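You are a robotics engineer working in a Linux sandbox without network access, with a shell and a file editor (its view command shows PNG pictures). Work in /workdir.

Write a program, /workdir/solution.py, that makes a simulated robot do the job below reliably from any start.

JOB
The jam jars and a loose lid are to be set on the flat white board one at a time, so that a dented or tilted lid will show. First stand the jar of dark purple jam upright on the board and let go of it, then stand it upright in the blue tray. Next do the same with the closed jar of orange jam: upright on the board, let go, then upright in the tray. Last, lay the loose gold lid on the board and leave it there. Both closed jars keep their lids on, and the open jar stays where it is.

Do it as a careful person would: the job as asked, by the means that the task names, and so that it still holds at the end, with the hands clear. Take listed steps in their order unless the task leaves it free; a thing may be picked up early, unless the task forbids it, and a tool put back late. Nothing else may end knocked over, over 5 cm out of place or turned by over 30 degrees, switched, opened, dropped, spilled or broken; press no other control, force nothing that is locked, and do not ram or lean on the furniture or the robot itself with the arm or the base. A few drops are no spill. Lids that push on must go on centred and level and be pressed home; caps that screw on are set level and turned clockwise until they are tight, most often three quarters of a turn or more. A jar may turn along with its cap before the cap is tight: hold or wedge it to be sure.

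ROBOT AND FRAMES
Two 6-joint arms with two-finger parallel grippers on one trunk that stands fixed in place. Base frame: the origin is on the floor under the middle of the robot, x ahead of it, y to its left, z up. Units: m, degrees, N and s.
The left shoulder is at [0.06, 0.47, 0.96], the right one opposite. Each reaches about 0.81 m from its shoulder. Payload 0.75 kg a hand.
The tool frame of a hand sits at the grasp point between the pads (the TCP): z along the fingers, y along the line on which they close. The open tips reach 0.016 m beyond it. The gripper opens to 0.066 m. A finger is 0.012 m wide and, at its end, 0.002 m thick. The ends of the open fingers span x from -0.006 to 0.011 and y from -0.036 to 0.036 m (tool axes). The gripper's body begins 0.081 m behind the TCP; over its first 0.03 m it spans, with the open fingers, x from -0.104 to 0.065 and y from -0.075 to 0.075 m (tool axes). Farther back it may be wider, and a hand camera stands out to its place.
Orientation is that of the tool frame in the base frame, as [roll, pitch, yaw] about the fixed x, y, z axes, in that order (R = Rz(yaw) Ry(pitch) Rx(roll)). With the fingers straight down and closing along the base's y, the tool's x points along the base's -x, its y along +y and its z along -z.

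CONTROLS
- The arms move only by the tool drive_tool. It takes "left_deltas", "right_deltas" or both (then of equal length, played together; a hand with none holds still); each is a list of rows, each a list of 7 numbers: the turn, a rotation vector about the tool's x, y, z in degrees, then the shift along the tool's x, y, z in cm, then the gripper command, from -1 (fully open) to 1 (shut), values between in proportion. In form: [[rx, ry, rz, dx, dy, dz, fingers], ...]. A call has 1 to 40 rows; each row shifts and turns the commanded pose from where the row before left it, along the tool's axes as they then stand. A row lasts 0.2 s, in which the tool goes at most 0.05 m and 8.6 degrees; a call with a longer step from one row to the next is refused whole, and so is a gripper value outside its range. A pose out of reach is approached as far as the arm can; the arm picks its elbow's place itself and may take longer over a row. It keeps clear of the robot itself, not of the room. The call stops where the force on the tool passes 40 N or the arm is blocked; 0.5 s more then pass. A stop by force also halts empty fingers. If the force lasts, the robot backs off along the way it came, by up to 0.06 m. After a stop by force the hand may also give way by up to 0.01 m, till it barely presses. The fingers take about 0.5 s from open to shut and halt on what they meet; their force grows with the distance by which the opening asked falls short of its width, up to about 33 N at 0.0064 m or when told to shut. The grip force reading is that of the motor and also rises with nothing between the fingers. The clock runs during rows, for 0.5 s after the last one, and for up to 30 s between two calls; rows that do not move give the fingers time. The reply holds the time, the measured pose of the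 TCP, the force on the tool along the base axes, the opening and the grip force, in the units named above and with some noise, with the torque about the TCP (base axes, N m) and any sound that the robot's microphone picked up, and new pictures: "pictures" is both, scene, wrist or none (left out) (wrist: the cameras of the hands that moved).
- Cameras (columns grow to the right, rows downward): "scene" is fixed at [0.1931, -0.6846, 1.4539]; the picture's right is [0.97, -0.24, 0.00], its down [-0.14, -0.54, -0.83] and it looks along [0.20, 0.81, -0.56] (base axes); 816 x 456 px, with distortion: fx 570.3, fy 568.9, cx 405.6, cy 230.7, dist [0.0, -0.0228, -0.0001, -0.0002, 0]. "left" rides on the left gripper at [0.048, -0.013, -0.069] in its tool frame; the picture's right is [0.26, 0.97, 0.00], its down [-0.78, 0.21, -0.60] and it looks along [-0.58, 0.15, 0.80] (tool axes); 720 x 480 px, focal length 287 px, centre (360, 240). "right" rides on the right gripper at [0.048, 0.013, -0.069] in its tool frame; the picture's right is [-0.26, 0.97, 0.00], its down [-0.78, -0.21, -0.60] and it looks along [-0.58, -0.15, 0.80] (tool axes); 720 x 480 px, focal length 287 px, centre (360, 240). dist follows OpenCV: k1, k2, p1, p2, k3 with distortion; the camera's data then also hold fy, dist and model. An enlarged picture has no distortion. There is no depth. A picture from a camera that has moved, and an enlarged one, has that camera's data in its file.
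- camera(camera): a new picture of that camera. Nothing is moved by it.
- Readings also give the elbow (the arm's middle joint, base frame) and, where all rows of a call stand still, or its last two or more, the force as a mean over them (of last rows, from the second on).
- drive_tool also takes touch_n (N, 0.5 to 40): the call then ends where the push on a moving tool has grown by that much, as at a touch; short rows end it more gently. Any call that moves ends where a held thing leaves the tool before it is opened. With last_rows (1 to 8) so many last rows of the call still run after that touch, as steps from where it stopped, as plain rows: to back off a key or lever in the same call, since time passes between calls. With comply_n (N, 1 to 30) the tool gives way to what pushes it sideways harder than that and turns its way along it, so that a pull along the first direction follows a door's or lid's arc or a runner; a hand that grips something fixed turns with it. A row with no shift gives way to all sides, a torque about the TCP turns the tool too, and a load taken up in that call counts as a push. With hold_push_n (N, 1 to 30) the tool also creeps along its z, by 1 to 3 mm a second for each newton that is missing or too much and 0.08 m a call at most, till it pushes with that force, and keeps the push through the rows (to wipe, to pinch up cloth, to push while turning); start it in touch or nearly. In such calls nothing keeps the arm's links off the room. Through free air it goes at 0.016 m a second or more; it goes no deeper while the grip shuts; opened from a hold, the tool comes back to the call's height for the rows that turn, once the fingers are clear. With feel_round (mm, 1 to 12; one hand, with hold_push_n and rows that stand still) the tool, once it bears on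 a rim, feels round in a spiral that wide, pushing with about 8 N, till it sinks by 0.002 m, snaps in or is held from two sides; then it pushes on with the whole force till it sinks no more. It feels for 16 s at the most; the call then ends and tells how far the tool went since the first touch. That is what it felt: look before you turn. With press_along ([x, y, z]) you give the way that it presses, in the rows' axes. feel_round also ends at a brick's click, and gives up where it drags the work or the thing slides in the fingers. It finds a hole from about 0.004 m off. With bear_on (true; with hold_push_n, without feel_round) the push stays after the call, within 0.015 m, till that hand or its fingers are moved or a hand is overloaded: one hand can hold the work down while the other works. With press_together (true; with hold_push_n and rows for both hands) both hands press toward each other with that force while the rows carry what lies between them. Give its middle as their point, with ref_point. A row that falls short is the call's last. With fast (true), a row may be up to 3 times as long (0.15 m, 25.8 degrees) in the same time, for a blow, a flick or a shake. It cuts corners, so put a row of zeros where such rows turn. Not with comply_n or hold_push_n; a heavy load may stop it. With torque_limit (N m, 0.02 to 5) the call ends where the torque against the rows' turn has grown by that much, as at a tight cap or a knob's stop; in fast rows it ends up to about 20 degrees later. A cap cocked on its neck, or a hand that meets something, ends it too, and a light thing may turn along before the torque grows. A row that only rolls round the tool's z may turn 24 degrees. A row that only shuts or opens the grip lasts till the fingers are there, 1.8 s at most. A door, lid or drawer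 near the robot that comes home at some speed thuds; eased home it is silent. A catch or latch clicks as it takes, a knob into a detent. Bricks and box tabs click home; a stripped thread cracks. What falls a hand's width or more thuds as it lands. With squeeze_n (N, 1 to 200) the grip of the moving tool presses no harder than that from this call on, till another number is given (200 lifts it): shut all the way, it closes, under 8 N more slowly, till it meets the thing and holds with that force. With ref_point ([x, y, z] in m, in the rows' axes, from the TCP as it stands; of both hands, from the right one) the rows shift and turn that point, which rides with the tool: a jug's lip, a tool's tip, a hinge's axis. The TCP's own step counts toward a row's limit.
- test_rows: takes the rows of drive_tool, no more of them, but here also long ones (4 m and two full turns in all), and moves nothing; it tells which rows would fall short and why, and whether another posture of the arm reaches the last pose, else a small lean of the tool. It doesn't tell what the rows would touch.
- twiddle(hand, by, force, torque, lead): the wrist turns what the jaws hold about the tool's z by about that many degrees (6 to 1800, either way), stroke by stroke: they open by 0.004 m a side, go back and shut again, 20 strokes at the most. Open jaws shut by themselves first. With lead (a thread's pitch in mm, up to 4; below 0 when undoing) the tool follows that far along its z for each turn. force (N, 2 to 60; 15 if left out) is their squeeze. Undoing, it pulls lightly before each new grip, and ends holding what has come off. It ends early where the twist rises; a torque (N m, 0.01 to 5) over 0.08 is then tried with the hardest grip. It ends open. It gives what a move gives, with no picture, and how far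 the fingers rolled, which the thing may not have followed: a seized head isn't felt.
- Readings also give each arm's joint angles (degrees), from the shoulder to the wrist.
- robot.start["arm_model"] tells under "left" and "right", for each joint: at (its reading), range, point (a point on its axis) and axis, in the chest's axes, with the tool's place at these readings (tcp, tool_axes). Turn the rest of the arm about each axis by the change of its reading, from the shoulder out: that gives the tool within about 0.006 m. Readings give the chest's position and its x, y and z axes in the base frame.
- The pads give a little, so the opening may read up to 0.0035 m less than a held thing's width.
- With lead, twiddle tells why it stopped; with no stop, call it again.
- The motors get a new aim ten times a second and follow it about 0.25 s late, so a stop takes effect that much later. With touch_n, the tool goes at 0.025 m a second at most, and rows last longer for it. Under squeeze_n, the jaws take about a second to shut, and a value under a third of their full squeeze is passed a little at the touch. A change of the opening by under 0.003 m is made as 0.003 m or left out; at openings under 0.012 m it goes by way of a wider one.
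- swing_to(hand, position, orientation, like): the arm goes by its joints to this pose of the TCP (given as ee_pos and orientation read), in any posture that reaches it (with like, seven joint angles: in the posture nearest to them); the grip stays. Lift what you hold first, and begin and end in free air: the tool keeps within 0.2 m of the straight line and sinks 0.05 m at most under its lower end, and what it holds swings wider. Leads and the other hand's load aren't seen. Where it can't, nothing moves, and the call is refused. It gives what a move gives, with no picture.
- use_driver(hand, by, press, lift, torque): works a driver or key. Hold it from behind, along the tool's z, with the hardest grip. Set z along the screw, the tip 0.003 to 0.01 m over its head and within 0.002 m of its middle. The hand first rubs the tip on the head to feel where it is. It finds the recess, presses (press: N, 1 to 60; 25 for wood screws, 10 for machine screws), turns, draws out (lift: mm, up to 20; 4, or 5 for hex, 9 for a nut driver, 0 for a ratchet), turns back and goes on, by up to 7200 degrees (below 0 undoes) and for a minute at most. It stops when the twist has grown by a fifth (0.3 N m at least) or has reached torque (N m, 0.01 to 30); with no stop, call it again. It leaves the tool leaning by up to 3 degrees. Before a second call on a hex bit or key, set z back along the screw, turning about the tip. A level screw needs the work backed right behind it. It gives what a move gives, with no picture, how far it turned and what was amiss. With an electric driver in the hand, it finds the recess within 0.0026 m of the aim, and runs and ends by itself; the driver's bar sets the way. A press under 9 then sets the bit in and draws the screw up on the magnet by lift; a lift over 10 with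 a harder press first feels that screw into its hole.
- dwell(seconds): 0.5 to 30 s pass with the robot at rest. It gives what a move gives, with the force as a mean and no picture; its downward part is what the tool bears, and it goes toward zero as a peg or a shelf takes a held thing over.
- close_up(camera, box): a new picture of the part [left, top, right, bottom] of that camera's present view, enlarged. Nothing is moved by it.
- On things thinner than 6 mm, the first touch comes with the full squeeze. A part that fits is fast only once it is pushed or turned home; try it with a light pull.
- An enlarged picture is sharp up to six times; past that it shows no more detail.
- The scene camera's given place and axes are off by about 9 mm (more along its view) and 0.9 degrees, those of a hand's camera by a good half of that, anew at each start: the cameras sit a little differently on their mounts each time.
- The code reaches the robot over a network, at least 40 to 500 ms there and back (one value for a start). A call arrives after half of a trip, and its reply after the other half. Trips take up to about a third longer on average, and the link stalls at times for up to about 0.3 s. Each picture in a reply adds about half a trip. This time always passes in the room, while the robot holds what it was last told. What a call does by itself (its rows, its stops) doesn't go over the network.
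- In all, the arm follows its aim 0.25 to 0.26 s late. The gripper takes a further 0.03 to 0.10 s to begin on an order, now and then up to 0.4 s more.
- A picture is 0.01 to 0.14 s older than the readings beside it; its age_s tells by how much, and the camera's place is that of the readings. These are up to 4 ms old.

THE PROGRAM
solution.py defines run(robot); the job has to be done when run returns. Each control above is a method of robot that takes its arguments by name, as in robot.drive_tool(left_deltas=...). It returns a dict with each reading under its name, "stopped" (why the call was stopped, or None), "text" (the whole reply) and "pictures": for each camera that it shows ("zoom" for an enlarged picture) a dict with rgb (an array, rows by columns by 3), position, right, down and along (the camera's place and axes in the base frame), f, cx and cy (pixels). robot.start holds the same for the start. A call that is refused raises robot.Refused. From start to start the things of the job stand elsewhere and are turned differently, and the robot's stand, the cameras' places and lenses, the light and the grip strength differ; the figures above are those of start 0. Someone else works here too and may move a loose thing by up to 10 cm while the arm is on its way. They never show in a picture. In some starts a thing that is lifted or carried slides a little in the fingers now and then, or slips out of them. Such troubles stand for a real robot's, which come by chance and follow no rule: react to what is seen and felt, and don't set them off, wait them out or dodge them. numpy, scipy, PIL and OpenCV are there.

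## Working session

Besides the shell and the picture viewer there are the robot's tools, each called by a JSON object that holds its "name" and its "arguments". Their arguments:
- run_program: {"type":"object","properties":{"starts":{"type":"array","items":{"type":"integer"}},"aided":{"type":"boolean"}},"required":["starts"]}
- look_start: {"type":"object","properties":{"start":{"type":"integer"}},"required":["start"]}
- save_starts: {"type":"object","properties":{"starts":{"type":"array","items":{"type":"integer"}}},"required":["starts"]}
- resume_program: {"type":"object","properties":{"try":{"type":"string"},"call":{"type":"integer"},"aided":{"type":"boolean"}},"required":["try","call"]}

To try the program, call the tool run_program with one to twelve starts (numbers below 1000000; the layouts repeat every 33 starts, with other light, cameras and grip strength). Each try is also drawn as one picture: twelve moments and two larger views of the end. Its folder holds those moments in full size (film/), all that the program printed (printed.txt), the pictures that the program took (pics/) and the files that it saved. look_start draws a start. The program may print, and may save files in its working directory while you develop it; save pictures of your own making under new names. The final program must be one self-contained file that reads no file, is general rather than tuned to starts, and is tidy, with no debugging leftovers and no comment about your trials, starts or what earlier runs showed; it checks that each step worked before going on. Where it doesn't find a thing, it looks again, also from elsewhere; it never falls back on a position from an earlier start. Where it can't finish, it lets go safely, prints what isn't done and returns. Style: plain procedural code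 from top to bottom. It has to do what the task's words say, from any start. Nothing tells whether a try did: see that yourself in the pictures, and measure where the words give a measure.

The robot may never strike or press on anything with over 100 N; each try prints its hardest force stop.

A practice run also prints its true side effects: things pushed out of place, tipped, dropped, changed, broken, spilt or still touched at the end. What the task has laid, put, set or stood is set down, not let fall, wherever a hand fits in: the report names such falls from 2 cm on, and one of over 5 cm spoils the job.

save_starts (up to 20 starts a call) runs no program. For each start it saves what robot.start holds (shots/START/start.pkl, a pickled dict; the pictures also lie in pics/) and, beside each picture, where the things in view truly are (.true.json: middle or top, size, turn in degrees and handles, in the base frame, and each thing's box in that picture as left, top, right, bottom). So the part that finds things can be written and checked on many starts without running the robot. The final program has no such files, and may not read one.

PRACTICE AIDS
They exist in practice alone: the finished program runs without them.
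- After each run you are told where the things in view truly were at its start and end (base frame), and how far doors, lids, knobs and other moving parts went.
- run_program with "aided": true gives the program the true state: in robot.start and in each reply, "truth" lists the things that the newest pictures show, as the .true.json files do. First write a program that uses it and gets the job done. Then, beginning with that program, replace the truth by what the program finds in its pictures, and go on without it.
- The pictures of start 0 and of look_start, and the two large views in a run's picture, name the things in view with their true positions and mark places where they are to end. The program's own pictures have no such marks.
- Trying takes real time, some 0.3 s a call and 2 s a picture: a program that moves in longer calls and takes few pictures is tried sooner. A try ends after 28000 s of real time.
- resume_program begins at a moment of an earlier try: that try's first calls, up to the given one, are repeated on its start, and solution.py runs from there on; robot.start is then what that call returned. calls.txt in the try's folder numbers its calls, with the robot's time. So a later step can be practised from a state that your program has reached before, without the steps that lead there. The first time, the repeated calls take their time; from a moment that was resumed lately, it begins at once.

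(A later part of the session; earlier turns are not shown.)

```bash
cd /workdir; ls; wc -l dev/*.py; cat build.sh
```

```text
__pycache__
b.txt
build.sh
dev
l.txt
lay.py
m.png
m0.png
m1.png
m_b.png
m_l.png
m_t.png
pics
runs
shots
solution.py
start0
t.txt
   935 dev/act.py
   753 dev/act_008.py
    27 dev/e1.py
    44 dev/e2.py
    26 dev/e3.py
    46 dev/e4.py
    24 dev/evalf.py
    25 dev/evalnear.py
    47 dev/evalv.py
    35 dev/explib.py
    70 dev/fing.py
    56 dev/harness.py
    30 dev/lag.py
    20 dev/lag2.py
    22 dev/lg.py
    78 dev/mock.py
     9 dev/mont.py
    53 dev/ov.py
    31 dev/plans.py
    12 dev/rep.py
    24 dev/replay.py
    19 dev/selfc.py
  1256 dev/sol_008.py
    23 dev/t.py
    25 dev/torq.py
    43 dev/truepose.py
    40 dev/vis.py
   540 dev/vision.py
   447 dev/vision_008.py
   403 dev/vision_v1.py
  5163 total
#!/bin/bash
cd /workdir; cat dev/vision.py dev/act.py > solution.py; [ "$1" = dev ] && cat dev/harness.py >> solution.py; python3 -m py_compile solution.py
```

```bash
cd /workdir; cat dev/vision.py
```

```text
import cv2
import numpy as np
from scipy.ndimage import map_coordinates, maximum_filter1d
from scipy.optimize import least_squares, minimize
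from scipy.spatial.distance import cdist
from scipy.spatial.transform import Rotation

COUNTER_Z = 0.839
LID_RADIUS, LID_HEIGHT = 0.0305, 0.014
JAR_RADIUS, JAR_LID_Z = 0.036, 0.100
BOARD_SIZE = np.array([0.144, 0.083, 0.016])
TRAY_SIZE = np.array([0.200, 0.260, 0.040])
FINGER_TIP = np.array([[13.8, 45.4, -8.8], [9.1, 33.4, 16.2], [-1.0, 33.1, 15.6], [-9.9, 35.5, -9.4]]) / 1000
OPEN_GAP = 0.066
NEAR = 0.135
UP = np.array([0.0, 0.0, 1.0])


def turn(vector):
    return Rotation.from_rotvec(vector).as_matrix()


def tool_pose(reading, hand):
    axes = Rotation.from_euler("xyz", reading[hand + "_orientation"], degrees=True).as_matrix()
    return np.array(reading[hand + "_ee_pos"], float), axes


def make_view(picture, reading, hand, mount):
    rgb = picture["rgb"].astype(np.float32)
    sample = rgb[: rgb.shape[0] // 2 : 3, ::3].reshape(-1, 3)
    pale = sample[(sample.max(1) < 250) & (sample.min(1) > 0.5 * sample.max(1))]
    if len(pale) < 50:
        pale = sample
    white = np.median(pale[pale.sum(1) >= np.percentile(pale.sum(1), 60)], axis=0) + 1
    tcp, tool = tool_pose(reading, hand)
    u, _, vt = np.linalg.svd(np.array([picture["right"], picture["down"], picture["along"]], float))
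    return {"colour": rgb / white, "position": np.array(picture["position"]) + tool @ mount, "axes": u @ vt,
            "f": picture["f"], "centre": np.array([picture["cx"], picture["cy"]]),
            "tcp": tcp, "tool": tool, "gap": reading[hand + "_finger_gap"]}


def project(view, points):
    local = (points - view["position"]) @ view["axes"].T
    return view["f"] * local[..., :2] / np.maximum(local[..., 2:], 0.005) + view["centre"]


def rays(view, pixels):
    flat = (np.asarray(pixels, float) - view["centre"]) / view["f"]
    return np.concatenate([flat, np.ones(flat.shape[:-1] + (1,))], axis=-1) @ view["axes"]


def on_level(view, pixels, z):
    direction = rays(view, pixels)
    return view["position"] + direction * (z - view["position"][2]) / np.minimum(direction[..., 2:], -0.02)


def sample(image, pixels):
    return map_coordinates(image, [pixels[..., 1] - 0.5, pixels[..., 0] - 0.5], order=1, mode="nearest")


def finger_outlines(view):
    """Pixels of both fingertips' outlines: along one edge, across the end and back along the other edge."""
    tip = FINGER_TIP + [0, (view["gap"] - OPEN_GAP) / 2, 0]
    return [project(view, view["tcp"] + (tip * [1, side, 1]) @ view["tool"].T) for side in (-1, 1)]


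def free_pixels(view, margin=4):
    """Where the picture shows the room, and not the fingers or its own border."""
    free = np.zeros(view["colour"].shape[:2], np.uint8)
    free[2:-2, 2:-2] = 1
    for a2, a, b, b2 in finger_outlines(view):
        outline = np.int32([a + 12 * (a2 - a), a, b, b + 12 * (b2 - b)])
        cv2.fillPoly(free, [outline], 0)
        cv2.polylines(free, [outline], True, 0, 2 * margin)
    return free


def hue_saturation_value(view, blur=0.9):
    smooth = cv2.GaussianBlur(view["colour"], (0, 0), blur)
    r, g, b = smooth[..., 0], smooth[..., 1], smooth[..., 2]
    value = smooth.max(2)
    return np.degrees(np.arctan2(np.sqrt(3) * (g - b), 2 * r - g - b)), (value - smooth.min(2)) / (value + 0.04), value


def colour_masks(view):
    hue, saturation, value = hue_saturation_value(view)
    free = free_pixels(view, 1) > 0
    masks = {"gold": (hue > 33) & (hue < 62) & (saturation > 0.33),
             "orange": (hue > 5) & (hue <= 33) & (saturation > 0.42),
             "blue": (hue > -160) & (hue < -125) & (saturation > 0.35),
             "purple": (hue > -125) & (hue < -20) & (saturation > 0.12) & (value < 0.6)}
    return {name: (mask & free).astype(np.uint8) for name, mask in masks.items()}


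def goldness(view, near):
    """How much each pixel looks like a gold lid, from 0 to 1. The top of a near lid may mirror grey, and is filled in."""
    hue, saturation, _ = hue_saturation_value(view, 1.5 if near else 0.9)
    gold = np.interp(hue, (29, 37, 60, 75), (0, 1, 1, 0)) * np.interp(saturation, (0.14, 0.42), (0, 1))
    return cv2.morphologyEx(gold, cv2.MORPH_CLOSE, np.ones((25, 1))) if near else gold


def edge_samples(corners, counts):
    """Points along a polyline, and their unit normals that point away from its middle."""
    points, normals = [], []
    for a, b, count in zip(corners[:-1], corners[1:], counts):
        normal = np.array([b[1] - a[1], a[0] - b[0]]) / (np.linalg.norm(b - a) + 1e-9)
        normal *= np.sign(normal @ ((a + b) / 2 - corners.mean(0)))
        points.append(a + np.linspace(0.12, 0.88, count)[:, None] * (b - a))
        normals.append(np.tile(normal, (count, 1)))
    return np.concatenate(points), np.concatenate(normals)


def calibrate_mount(views):
    """Shift of a camera on its mount (tool axes), from where its own fingertips show; and the share of them seen."""
    view = views[0]
    bright = np.max([v["colour"].mean(2) for v in views], axis=0)
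    bright = cv2.GaussianBlur(bright, (0, 0), 1.0)

    def outline(shift):
        shifted = dict(view, position=view["position"] + view["tool"] @ shift)
        parts = [edge_samples(corners, (12, 12, 12)) for corners in finger_outlines(shifted)]
        return np.concatenate([p[0] for p in parts]), np.concatenate([p[1] for p in parts])

    grid = np.mgrid[-48:49:2, -48:49:2].reshape(2, -1).T[:, None]
    logarithm = np.log(cv2.GaussianBlur(bright, (0, 0), 1.5) + 0.05)
    best = (-np.inf, None, None)
    for depth in np.arange(-0.014, 0.0141, 0.002):
        shift = depth * view["tool"].T @ view["axes"][2]
        points, normals = outline(shift)
        step = sample(logarithm, points + grid + 3 * normals) - sample(logarithm, points + grid - 3 * normals)
        score = np.clip(step, -0.5, 0.8).mean(1)
        if score.max() > best[0]:
            best = (score.max(), shift, points + grid[score.argmax()])
    shift = least_squares(lambda s: (outline(s)[0] - best[2]).ravel(), best[1], x_scale=1e-3).x
    for reach in (5, 3, 2):
        points, normals = outline(shift)
        offsets = np.arange(-reach, reach + 0.1, 0.25)
        line = points[:, None] + offsets[:, None] * normals[:, None]
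        rise = sample(bright, line + normals[:, None] / 2) - sample(bright, line - normals[:, None] / 2)
        weight = np.maximum(rise - 0.6 * rise.max(1, keepdims=True), 0) + 1e-9
        found = points + normals * ((weight @ offsets) / weight.sum(1))[:, None]
        clear = rise.max(1) > 0.02
        fit = least_squares(lambda s: np.r_[clear * np.sum((outline(s)[0] - found) * normals, 1), s], shift,
                            x_scale=1e-3, loss="cauchy", f_scale=0.7)
        shift = fit.x
    return shift, np.mean(clear & (np.abs(fit.fun[:-3]) < 2.0))


def ring(radius, z, count=40):
    angle = np.arange(count) * 2 * np.pi / count
    return np.stack([radius * np.cos(angle), radius * np.sin(angle), np.full(count, z)], 1)


def rectangle(size, z, radius=0.0):
    """Corners of a level rectangle about the origin, in order round it; with a radius they are rounded."""
    signs = np.array([[1, 1], [-1, 1], [-1, -1], [1, -1]])
    corners = signs * (np.asarray(size[:2]) / 2 - radius)
    if radius:
        corners = (corners[:, None] + ring(radius, 0, 12)[:, :2]).reshape(-1, 2)
    return np.c_[corners, np.full(len(corners), z)]


LID_SHAPE = np.r_[ring(0.0294, -0.007), ring(0.0294, 0.0063), ring(0.0287, 0.007)]
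TRAY_SHAPE = np.r_[rectangle(TRAY_SIZE, TRAY_SIZE[2], 0.012), rectangle(TRAY_SIZE - 0.008, 0.0, 0.012)]

# A closed jar as a stack of cones: depth under the lid's middle and radius at both ends, and what shows there.
GOLD, LID_TOP, JAM, GLASS = 1, 2, 3, 4
JAR_PARTS = ((-0.0071, 0.027, -0.007, 0.027, LID_TOP), (-0.007, 0.0294, 0.007, 0.0294, GOLD), (0.007, 0.026, 0.016, 0.026, GLASS),
             (0.016, 0.025, 0.024, 0.031, JAM), (0.024, 0.031, 0.04, 0.0345, JAM), (0.04, 0.036, 0.088, 0.036, GLASS),
             (0.088, 0.034, 0.098, 0.033, JAM))
JAR_RINGS = np.array([np.r_[ring(r0, -d0, 20), ring(r1, -d1, 20)] for d0, r0, d1, r1, _ in JAR_PARTS])


def beyond_outline(pixels, shape_pixels):
    """How far pixels lie outside the convex outline of a projected shape (below 0: inside)."""
    hull = shape_pixels[cv2.convexHull(shape_pixels.astype(np.float32), returnPoints=False)[:, 0]]
    side = np.roll(hull, -1, 0) - hull
    normal = np.c_[side[:, 1], -side[:, 0]] / (np.linalg.norm(side, axis=1, keepdims=True) + 1e-9)
    return (pixels @ normal.T - np.sum(normal * hull, 1)).max(1)


def blob_outlines(view, mask, least_area, trim=3):
    """For each patch of a mask: its area and those points of its border that no finger hides."""
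    mask = cv2.morphologyEx(mask, cv2.MORPH_OPEN, cv2.getStructuringElement(cv2.MORPH_ELLIPSE, (trim, trim)))
    free = free_pixels(view)
    for contour in cv2.findContours(mask, cv2.RETR_EXTERNAL, cv2.CHAIN_APPROX_NONE)[0]:
        border = contour[:, 0]
        border = border[free[border[:, 1], border[:, 0]] > 0]
        if cv2.contourArea(contour) >= least_area and len(border) >= 20:
            yield contour[:, 0] + 0.5, border[:: 1 + len(border) // 150] + 0.5


def lid_guesses(view, golds, free):
    """Range, pixel and place, best first, of level lids that would cover a gold patch with little gold round it."""
    circle = ring(0.0294, 0, 16)
    found = []
    for distance in 0.055 * 1.1 ** np.arange(29):
        gold, stride = golds[distance < NEAR], max(2, int(view["f"] * LID_RADIUS / distance / 7))
        pixels = np.argwhere((gold * free)[::stride, ::stride] > 0.5)[:, ::-1] * stride + 0.5
        sight = rays(view, pixels)
        centres = view["position"] + distance * sight / np.linalg.norm(sight, axis=1, keepdims=True)
        likely = (np.abs(centres[:, 2] - COUNTER_Z - 0.1) < 0.15) & (centres[:, 0] > 0.15)
        pixels, centres, sight = pixels[likely, None], centres[likely], sight[likely]
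        rim = centres[:, None] + circle + np.sign(sight @ circle.T)[..., None] * UP * LID_HEIGHT / 2
        spokes = project(view, rim) - pixels
        inner, outer = (pixels + share * spokes for share in (0.8, 1.2))
        shown = sample(free, inner) * sample(free, outer)
        contrast = (sample(gold, inner) + sample(gold, pixels + 0.4 * spokes)) / 2 - sample(gold, outer)
        score = np.mean(shown * contrast + 0.35 * (1 - shown), axis=1)
        found.append(np.c_[score + 0.3 * (distance < NEAR), np.full(len(score), distance), pixels[:, 0], centres][score > 0.5])
    found = np.concatenate(found)
    return found[np.argsort(-found[:, 0]), 1:]


def fit_lid(view, gold, free, centre):
    """Fits a lid's outline to the edge of the gold: its middle, its axis, and how much of the outline is borne out."""
    def shape(x):
        return project(view, LID_SHAPE @ turn([x[3], x[4], 0]).T + x[:3])

    x = np.r_[centre, 0, 0]
    for reach in (0.1, 0.05, 0.025):
        hull = cv2.convexHull(shape(x).astype(np.float32))[:, 0]
        hull, size = np.r_[hull, hull[:1]], np.ptp(hull, axis=0).max()
        length = np.r_[0, np.cumsum(np.linalg.norm(np.diff(hull, axis=0), axis=1))]
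        points = np.stack([np.interp(np.arange(72) / 72 * length[-1], length, hull[:, k]) for k in (0, 1)], 1)
        tangent = np.roll(points, -1, 0) - np.roll(points, 1, 0)
        normals = tangent[:, ::-1] * [1, -1] / (np.linalg.norm(tangent, axis=1, keepdims=True) + 1e-9)
        offsets = np.linspace(-1, 1, 41) * max(reach * size, 2.5)
        lines = points[:, None] + offsets[:, None] * normals[:, None]
        step = sum(sample(gold, lines - width * normals[:, None]) - sample(gold, lines + width * normals[:, None])
                   for width in (0.7, 1.5, 1.5 + size / 60)) / 3
        best = (step - 0.15 * np.linspace(-1, 1, 41) ** 2).argmax(1)
        border = lines[np.arange(72), best]
        between_fingers = abs((x[:3] - view["tcp"]) @ view["tool"][:, 1]) < 0.007
        shown = (sample(free, points) * sample(free, border) > 0.5) | between_fingers
        used = shown & (step[np.arange(72), best] > 0.25)
        if used.sum() < 20:
            return None
        fit = least_squares(lambda x: np.r_[beyond_outline(border[used], shape(x)) + 0.5, x[3:] / 0.05], x, max_nfev=15,
                            x_scale=[1e-3] * 3 + [0.03] * 2, loss="cauchy", f_scale=0.5 + reach * size / 8)
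        x = fit.x
    good = np.sum(np.abs(fit.fun[:-2]) < 1.3 + size / 100)
    return {"centre": x[:3], "axis": turn([x[3], x[4], 0]) @ UP, "fit": good / shown.sum(), "seen": good / 72}


def filled(view, points):
    mask = np.zeros(view["colour"].shape[:2], np.uint8)
    hull = cv2.convexHull(np.clip(project(view, points), -3000, 3000).astype(np.float32))
    cv2.fillConvexPoly(mask, np.int32(hull), 1)
    return (mask & free_pixels(view)) > 0


def jam_colour(view, masks, lid_centre):
    """Which jam shows in the jar under a lid, if any."""
    body = np.r_[ring(JAR_RADIUS - 0.003, -JAR_LID_Z + 0.005), ring(JAR_RADIUS - 0.003, -0.02)] + lid_centre
    region = filled(view, body) & ~filled(view, LID_SHAPE * 1.08 + lid_centre)
    if region.sum() < 60:
        return None
    orange, purple = masks["orange"][region].mean(), masks["purple"][region].mean()
    if orange > 0.15 and orange > 2 * purple:
        return "orange"
    return "purple" if purple > 0.06 and purple > 2 * orange else None


def find_lids(view):
    """All gold lids in a view; 'kind' is purple or orange for a lid on a jar, loose for a low one, else None."""
    golds = {near: goldness(view, near) for near in (False, True)}
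    free, masks, lids = free_pixels(view, 3).astype(np.float32), colour_masks(view), []
    guesses = lid_guesses(view, golds, free)
    for _ in range(10):
        if not len(guesses):
            break
        near, centre = guesses[0, 0] < NEAR, guesses[0, 3:]
        lid = fit_lid(view, golds[near], free, centre)
        if lid and lid["fit"] > 0.68 and lid["seen"] > 0.45 and -0.04 < lid["centre"][2] - COUNTER_Z < 0.25:
            lid["kind"] = "loose" if lid["centre"][2] < COUNTER_Z + 0.055 else jam_colour(view, masks, lid["centre"])
            lids.append(lid)
            centre, alike = lid["centre"], True
        else:
            alike = ((guesses[:, 0] < NEAR) == near) & (np.abs(np.log(guesses[:, 0] / guesses[0, 0])) < 0.25)
        covered = beyond_outline(guesses[:, 1:3], project(view, LID_SHAPE + centre)) < 1
        guesses = guesses[1:][~(covered & alike)[1:]]
    return lids


def jar_axes(axis):
    """Axes whose z is a jar's own, from its base to its lid."""
    across = np.cross(axis, [0.31, 0.57, 0.76])
    across /= np.linalg.norm(across)
    return np.c_[across, np.cross(axis, across), axis]


def jar_evidence(view, name, known):
    """For each kind of surface of a jar, how much each pixel speaks for it; the known things count for nothing."""
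    hue, saturation, _ = hue_saturation_value(view)
    gold, blue = goldness(view, False), colour_masks(view)["blue"]
    if name == "orange":
        jam = np.interp(hue, (0, 8, 29, 37), (0, 1, 1, 0)) * np.interp(saturation, (0.25, 0.5), (0, 1))
    else:
        dark = np.interp(cv2.blur(view["colour"][..., 1], (3, 3)), (0.4, 0.65), (1, 0))
        jam = dark * (1 - gold) * (1 - blue) * ((hue < 10) | (saturation < 0.3))
    free = free_pixels(view, 2)
    for points in known:
        free[filled(view, points)] = 0
    layers = [0 * gold, gold - 0.45, 0.7 * gold - 0.15, 0.5 * jam - 0.2, 0.25 * jam - 0.25 * blue - 0.02]
    return np.float32(np.stack([*layers, 1 + 0 * gold], 2) * free[..., None])


def jar_match(view, evidence, scale, centre, axis):
    """Paints a jar into a view, far parts first; for each kind of surface gives its evidence and its area in view."""
    pixels = project(view, JAR_RINGS @ jar_axes(axis).T + centre) * scale
    low, high = (np.clip(bound(pixels, (0, 1)), 0, evidence.shape[1::-1]).astype(int) for bound in (np.min, np.max))
    patch = evidence[low[1]:high[1] + 1, low[0]:high[0] + 1]
    canvas = np.zeros(patch.shape[:2], np.uint8)
    depth = (centre - view["position"]) @ axis
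    order = sorted(range(len(JAR_PARTS)), key=lambda k: -max(JAR_PARTS[k][0] - depth, depth - JAR_PARTS[k][2]))
    for k in order if canvas.size else ():
        hull = cv2.convexHull(np.float32(np.clip(pixels[k] - low - 0.5, -2000, 2000)))
        cv2.fillConvexPoly(canvas, np.int32(hull * 16), JAR_PARTS[k][4], shift=4)
    shown = np.take_along_axis(patch, canvas[..., None], 2)[..., 0]
    return [np.bincount(canvas.ravel(), weights.ravel(), 5) / scale ** 2 for weights in (shown, patch[..., 5])]


def foot_depth(axis):
    """How far below its lid's middle a jar's lowest point is."""
    return -(JAR_RINGS @ jar_axes(axis)[2]).min()


def fit_jar(view, evidence, centre, axis):
    """Fits a jar that stands, leans or lies: its lid's middle and its axis, or None if the view does not bear it out."""
    sight = centre - view["position"]
    width = 2 * LID_RADIUS * view["f"] / np.linalg.norm(sight)
    scale = min(1.0, 90 / width)
    evidence = cv2.resize(evidence, None, fx=scale, fy=scale)
    steps = jar_axes(sight / np.linalg.norm(sight)) * [0.004, 0.004, 0.05 * np.linalg.norm(sight)]

    def pose(x):
        return centre + steps @ x[:3], turn(jar_axes(axis)[:, :2] @ x[3:] * 0.2) @ axis

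    def misfit(x):
        place, direction = pose(x)
        hovering = max(abs(place[2] - foot_depth(direction) - COUNTER_Z - 0.006) - 0.008, 0)
        return (hovering / 0.08) ** 2 - jar_match(view, evidence, scale, place, direction)[0].sum() / width ** 2

    x = np.zeros(5)
    for size in (1.0, -0.5):
        x = minimize(misfit, x, method="Nelder-Mead", options={"initial_simplex": x + size * np.eye(6, 5), "maxfev": 180}).x
    centre, axis = pose(x)
    width = 2 * LID_RADIUS * view["f"] / np.linalg.norm(centre - view["position"])
    sums, areas = np.array(jar_match(view, evidence, scale, centre, axis)) / width ** 2
    if areas[GOLD] + areas[LID_TOP] < 0.17 or sums[GOLD] < 0.22 * areas[GOLD] or sums[LID_TOP] < 0 or sums[JAM] < -0.01:
        return None
    return {"centre": centre, "axis": axis, "score": sums.sum(), "jam": sums[JAM] + max(sums[GLASS], 0)}


def find_jar(view, evidence):
    """Looks for a jar in any resting pose, starting from each patch of gold."""
    gold = cv2.morphologyEx(np.uint8(evidence[..., GOLD] > 0.1), cv2.MORPH_OPEN, np.ones((3, 3)))
    _, _, boxes, middles = cv2.connectedComponentsWithStats(gold)
    axes = [turn(UP * heading) @ turn([0, lean, 0]) @ UP
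            for lean in np.radians([15, 40, 65, 90, 110]) for heading in np.radians(np.arange(0, 360, 20))]
    patches = [k for k in 1 + np.argsort(-boxes[1:, cv2.CC_STAT_AREA]) if boxes[k, cv2.CC_STAT_AREA] > 60
               and in_work_area(on_level(view, middles[k], COUNTER_Z + 0.06))]
    half, jars = cv2.resize(evidence, None, fx=0.5, fy=0.5), []
    for k in patches[:6]:
        guesses = [(on_level(view, middles[k] + 0.5, COUNTER_Z + foot_depth(axis)), axis) for axis in axes]
        scores = [jar_match(view, half, 0.5, *guess)[0].sum() for guess in guesses]
        jars += [fit_jar(view, evidence, *guesses[j]) for j in np.argsort(scores)[-2:]]
    return max((jar for jar in jars if jar and jar["jam"] > 0.06), key=lambda jar: jar["score"], default=None)


def placed(shape, pose):
    """Points of a shape that stands on the counter at (x, y, heading), raised by pose[3] and tipped by pose[4:]."""
    tip = turn([pose[4], pose[5], 0]) if len(pose) > 3 else np.eye(3)
    rise = pose[3] if len(pose) > 3 else 0
    return shape @ (tip @ turn(UP * pose[2])).T + [pose[0], pose[1], COUNTER_Z + rise]


def find_tray(view, slack):
    """Pose of the blue tray; slack says how far (m) the counter may lie off where the view expects it."""
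    patches = list(blob_outlines(view, colour_masks(view)["blue"], 400))
    patches = [(c, b) for c, b in patches if 0.25 < on_level(view, c.mean(0), COUNTER_Z + 0.02)[0] < 1.0
               and abs(on_level(view, c.mean(0), COUNTER_Z + 0.02)[1]) < 0.6]
    if not patches:
        return None
    contour, border = (np.concatenate(part) for part in zip(*patches))
    border = border[beyond_outline(border, contour) > -2.5]
    if len(border) < 30:
        return None
    floor = on_level(view, contour, COUNTER_Z + 0.02)[:, :2]
    middle, _, angle = cv2.minAreaRect(floor.astype(np.float32))

    def misfit(pose):
        outside = beyond_outline(border, project(view, placed(TRAY_SHAPE, pose))) + 0.5
        return np.r_[np.where(outside > 0, 2 * outside, outside), np.array(pose[3:]) * [3, 0.8, 0.8] / slack]

    fits = []
    for heading in np.radians(angle + np.array([0, 90])):
        pose = np.r_[middle, heading, 0, 0, 0]
        for softness in (8, 1):
            fit = least_squares(misfit, pose, x_scale=[1e-3, 1e-3, 0.01, 1e-3, 0.01, 0.01], loss="cauchy",
                                f_scale=softness, max_nfev=25)
            pose = fit.x
        fits.append(fit)
    fit = min(fits, key=lambda f: f.cost)
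    good = np.abs(fit.fun[:-3]) < 2.5
    inward = (on_level(view, border[good], COUNTER_Z + 0.02) - [*fit.x[:2], 0]) @ turn(UP * fit.x[2])
    sides = [np.sum((sign * inward[:, k] > TRAY_SIZE[k] / 2 - 0.035) & (np.abs(inward[:, 1 - k]) < TRAY_SIZE[1 - k] / 2 - 0.03))
             for k in (0, 1) for sign in (-1, 1)]
    if good.mean() < 0.65 or sorted(sides)[1] < 4:
        return None
    return {"pose": fit.x, "points": placed(rectangle(TRAY_SIZE, TRAY_SIZE[2]), fit.x), "whole": min(sides) >= 4}


def shade_and_cover(view):
    """Log brightness, where the view shows pale surfaces, and the picture's grain."""
    shade = np.log(view["colour"] + 0.03).mean(2)
    masks = colour_masks(view)
    dark = cv2.GaussianBlur(view["colour"].max(2), (0, 0), 1) < 0.3
    things = (dark | (masks["gold"] + masks["orange"] + masks["blue"] > 0)).astype(np.uint8)
    things = cv2.dilate(cv2.morphologyEx(things, cv2.MORPH_OPEN, np.ones((13, 13), np.uint8)), np.ones((5, 5), np.uint8))
    pale = free_pixels(view) * (1 - things)
    detail = cv2.GaussianBlur(shade, (0, 0), 1) - cv2.GaussianBlur(shade, (0, 0), 2.5)
    return shade, pale.astype(np.float32), np.percentile(np.abs(detail[pale > 0]), 50) if pale.any() else 1.0


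def board_candidates(view, shade, pale, grain, middle, half_width):
    """Poses at which a top view of the counter best shows the four edges of the board round a plain inside."""
    cell = 0.0015
    size = int(2 * (half_width + 0.09) / cell)
    half = np.round(BOARD_SIZE[:2] / 2 / cell).astype(int)
    taps = np.arange(-8, 9)
    kernel = sum(sign * taps * np.exp(-taps ** 2 / (2 * s * s)) / s ** 3 for sign, s in ((1, 1.0), (-1, 2.5))) * 0.9
    intrinsic = np.array([[view["f"], 0, view["centre"][0] - 0.5], [0, view["f"], view["centre"][1] - 0.5], [0, 0, 1]])
    found = []
    for heading in np.radians(np.arange(0, 180, 3)):
        axes = turn(UP * heading)
        origin = np.r_[middle, COUNTER_Z + BOARD_SIZE[2]] - (axes[:, 0] + axes[:, 1]) * cell * size / 2
        to_picture = intrinsic @ view["axes"] @ np.c_[axes[:, :2] * cell, origin - view["position"]]
        top, shown = (cv2.warpPerspective(image, to_picture, (size, size), flags=cv2.WARP_INVERSE_MAP | cv2.INTER_LINEAR)
                      for image in (shade, pale))
        shown = cv2.erode(shown, np.ones((5, 5), np.uint8))
        sides, clutter = [], 0
        for k in (0, 1):
            order = slice(None, None, 1 - 2 * k)
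            step = cv2.sepFilter2D(top, -1, *(kernel, np.ones(13) / 13)[order]) ** 2
            edge = step / (step + (1.2 * grain + 0.002) ** 2)
            clutter = clutter + cv2.blur(edge * shown + 0.35 * (1 - shown), tuple(int(n) for n in 2 * half - 14))
            line = cv2.blur(edge * shown + 0.4 * (1 - shown), (1, int(2 * half[1 - k] - 10))[order])
            line = cv2.dilate(line, np.ones((1, 5)[order], np.uint8))
            sides += [np.roll(line, sign * half[k], 1 - k) for sign in (-1, 1)]
        score = np.mean(sides, 0) + 0.5 * np.min(sides, 0) - 0.8 * clutter
        score = score[60:-60, 60:-60]
        row, column = np.unravel_index(score.argmax(), score.shape)
        found.append((score.max(), *(origin + axes @ [column + 60, row + 60, 0] * cell)[:2], heading))
    chosen = []
    for _, x, y, heading in sorted(found, reverse=True):
        if all(np.hypot(x - c[0], y - c[1]) > 0.012 or abs(np.sin(heading - c[2])) > 0.2 for c in chosen):
            chosen.append(np.array([x, y, heading, 0, 0, 0]))
    return chosen[:3]


def fit_board(view, shade, pale, grain, pose, slack):
    """Fits the board's top face to the first edges met on the way out from its inside; gives each side's support."""
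    along = np.linspace(0.06, 0.94, 60).reshape(5, 12, 1)

    def edges(x, z):
        corners = placed(rectangle(BOARD_SIZE, z), x)
        return project(view, corners[:, None, None] + along * (np.roll(corners, -1, 0) - corners)[:, None, None])

    for reach in (0.010, 0.005, 0.004):
        points = edges(pose, BOARD_SIZE[2])
        side = points[:, -1, -1] - points[:, 0, 0]
        normals = np.c_[side[:, 1], -side[:, 0]] / np.linalg.norm(side, axis=1, keepdims=True)
        normals *= np.sign(np.sum(normals * (points.mean((1, 2)) - points.mean((0, 1, 2))), 1, keepdims=True))
        span = max(3.0, reach * view["f"] / np.linalg.norm(view["position"] - [*pose[:2], COUNTER_Z]))
        offsets = np.arange(-span - 4, span + 4.1, 0.5)
        lines = points[:, :, :, None] + offsets[:, None] * normals[:, None, None, None]
        profile = sample(cv2.GaussianBlur(shade, (0, 0), 0.7), lines).mean(2)
        step = np.abs((profile[..., 10:-6] - profile[..., 6:-10]) - (profile[..., 16:] - profile[..., :-16]) / 4)
        shown = sample(pale, lines[:, :, :, 4 : len(offsets) // 2 + 2]).min((2, 3)) > 0.5
        peak = step >= maximum_filter1d(step, 7, axis=2)
        peak &= (step > 2.2 * grain + 0.003) & (step > 0.12 * step.max(2, keepdims=True))
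        peak[..., [0, -1]] = False
        used = peak.any(2) & shown
        found = points.mean(2) + offsets[8:-8][peak.argmax(2)][..., None] * normals[:, None]

        def misfit(x):
            top, bottom = (np.sum((found - edges(x, z).mean(2)) * normals[:, None], 2) for z in (BOARD_SIZE[2], 0))
            at_bottom = (bottom < top) & (np.abs(bottom) + 1 < np.abs(top))
            return np.r_[(np.where(at_bottom, np.hypot(bottom, 0.7), top) * used).ravel(), x[3:] * [0.7, 0.2, 0.2] / slack]

        fit = least_squares(misfit, pose, x_scale=[1e-3, 1e-3, 0.01, 1e-3, 0.01, 0.01], loss="cauchy", f_scale=0.7, max_nfev=25)
        pose = fit.x
    good = (used & (np.abs(fit.fun[:20].reshape(4, 5)) < 1.2)).sum(1)
    face = filled(view, placed(rectangle(BOARD_SIZE - 0.008, BOARD_SIZE[2]), pose))
    face = (cv2.erode(face.astype(np.uint8), np.ones((7, 7), np.uint8)) * pale) > 0
    if face.sum() < 700 or abs(pose[3]) > 0.03 or np.abs(pose[4:]).max() > 0.14:
        return None
    detail = cv2.GaussianBlur(shade, (0, 0), 1) - cv2.GaussianBlur(shade, (0, 0), 2.5)
    marked = np.mean(np.abs(detail[face]) > 5 * grain + 0.006)
    if good.sum() < 11 or good.sum() < 0.7 * shown.sum() or np.sort(good)[1] < 2 or marked > 0.04:
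        return None
    return {"pose": pose, "points": placed(rectangle(BOARD_SIZE, BOARD_SIZE[2]), pose), "whole": good.min() >= 2,
            "score": good.sum() - 0.5 * shown.sum() - 30 * marked}


def find_board(view, slack, middle=(0.42, 0.05), half_width=0.25):
    """Pose of the white board, looked for round a place."""
    images = shade_and_cover(view)
    fits = [fit_board(view, *images, pose, slack) for pose in board_candidates(view, *images, middle, half_width)]
    return max((fit for fit in fits if fit), key=lambda fit: fit["score"], default=None)


def find_open_jar(view, closed_jars):
    """Middle of the mouth of a jar of orange jam that is none of the closed ones."""
    mask = colour_masks(view)["orange"] * (view["colour"][..., 0] > 2.2 * view["colour"][..., 2])
    for centre in closed_jars:
        mask[filled(view, np.r_[ring(0.046, -JAR_LID_Z), ring(0.046, 0.007)] + centre)] = 0
    mask = cv2.morphologyEx(cv2.morphologyEx(mask, cv2.MORPH_OPEN, np.ones((3, 3))), cv2.MORPH_CLOSE, np.ones((11, 11)))
    jam = np.r_[ring(0.033, 0.003), ring(0.033, 0.072), ring(0.026, 0.086)]
    best = None
    for contour, _ in blob_outlines(view, mask, 300):
        corners = cv2.convexHull(contour.astype(np.float32))[:, 0]

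        def misfit(place):
            outside = beyond_outline(corners, project(view, placed(jam, [*place, 0])))
            return np.where(outside > 0, outside, 0.3 * outside)

        place = least_squares(misfit, on_level(view, contour.mean(0), COUNTER_Z + 0.045)[:2], x_scale=1e-3, max_nfev=20).x
        region = filled(view, placed(jam, [*place, 0]))
        whole = cv2.contourArea(cv2.convexHull(project(view, placed(jam, [*place, 0])).astype(np.float32)))
        share = mask[region].sum() / whole
        if in_work_area(place) and share > 0.4 and cv2.contourArea(corners) < 1.25 * whole and (not best or share > best[0]):
            best = (share, np.r_[place, COUNTER_Z + JAR_LID_Z])


def in_work_area(place):
    return 0.2 < place[0] < 0.85 and abs(place[1]) < 0.5
```

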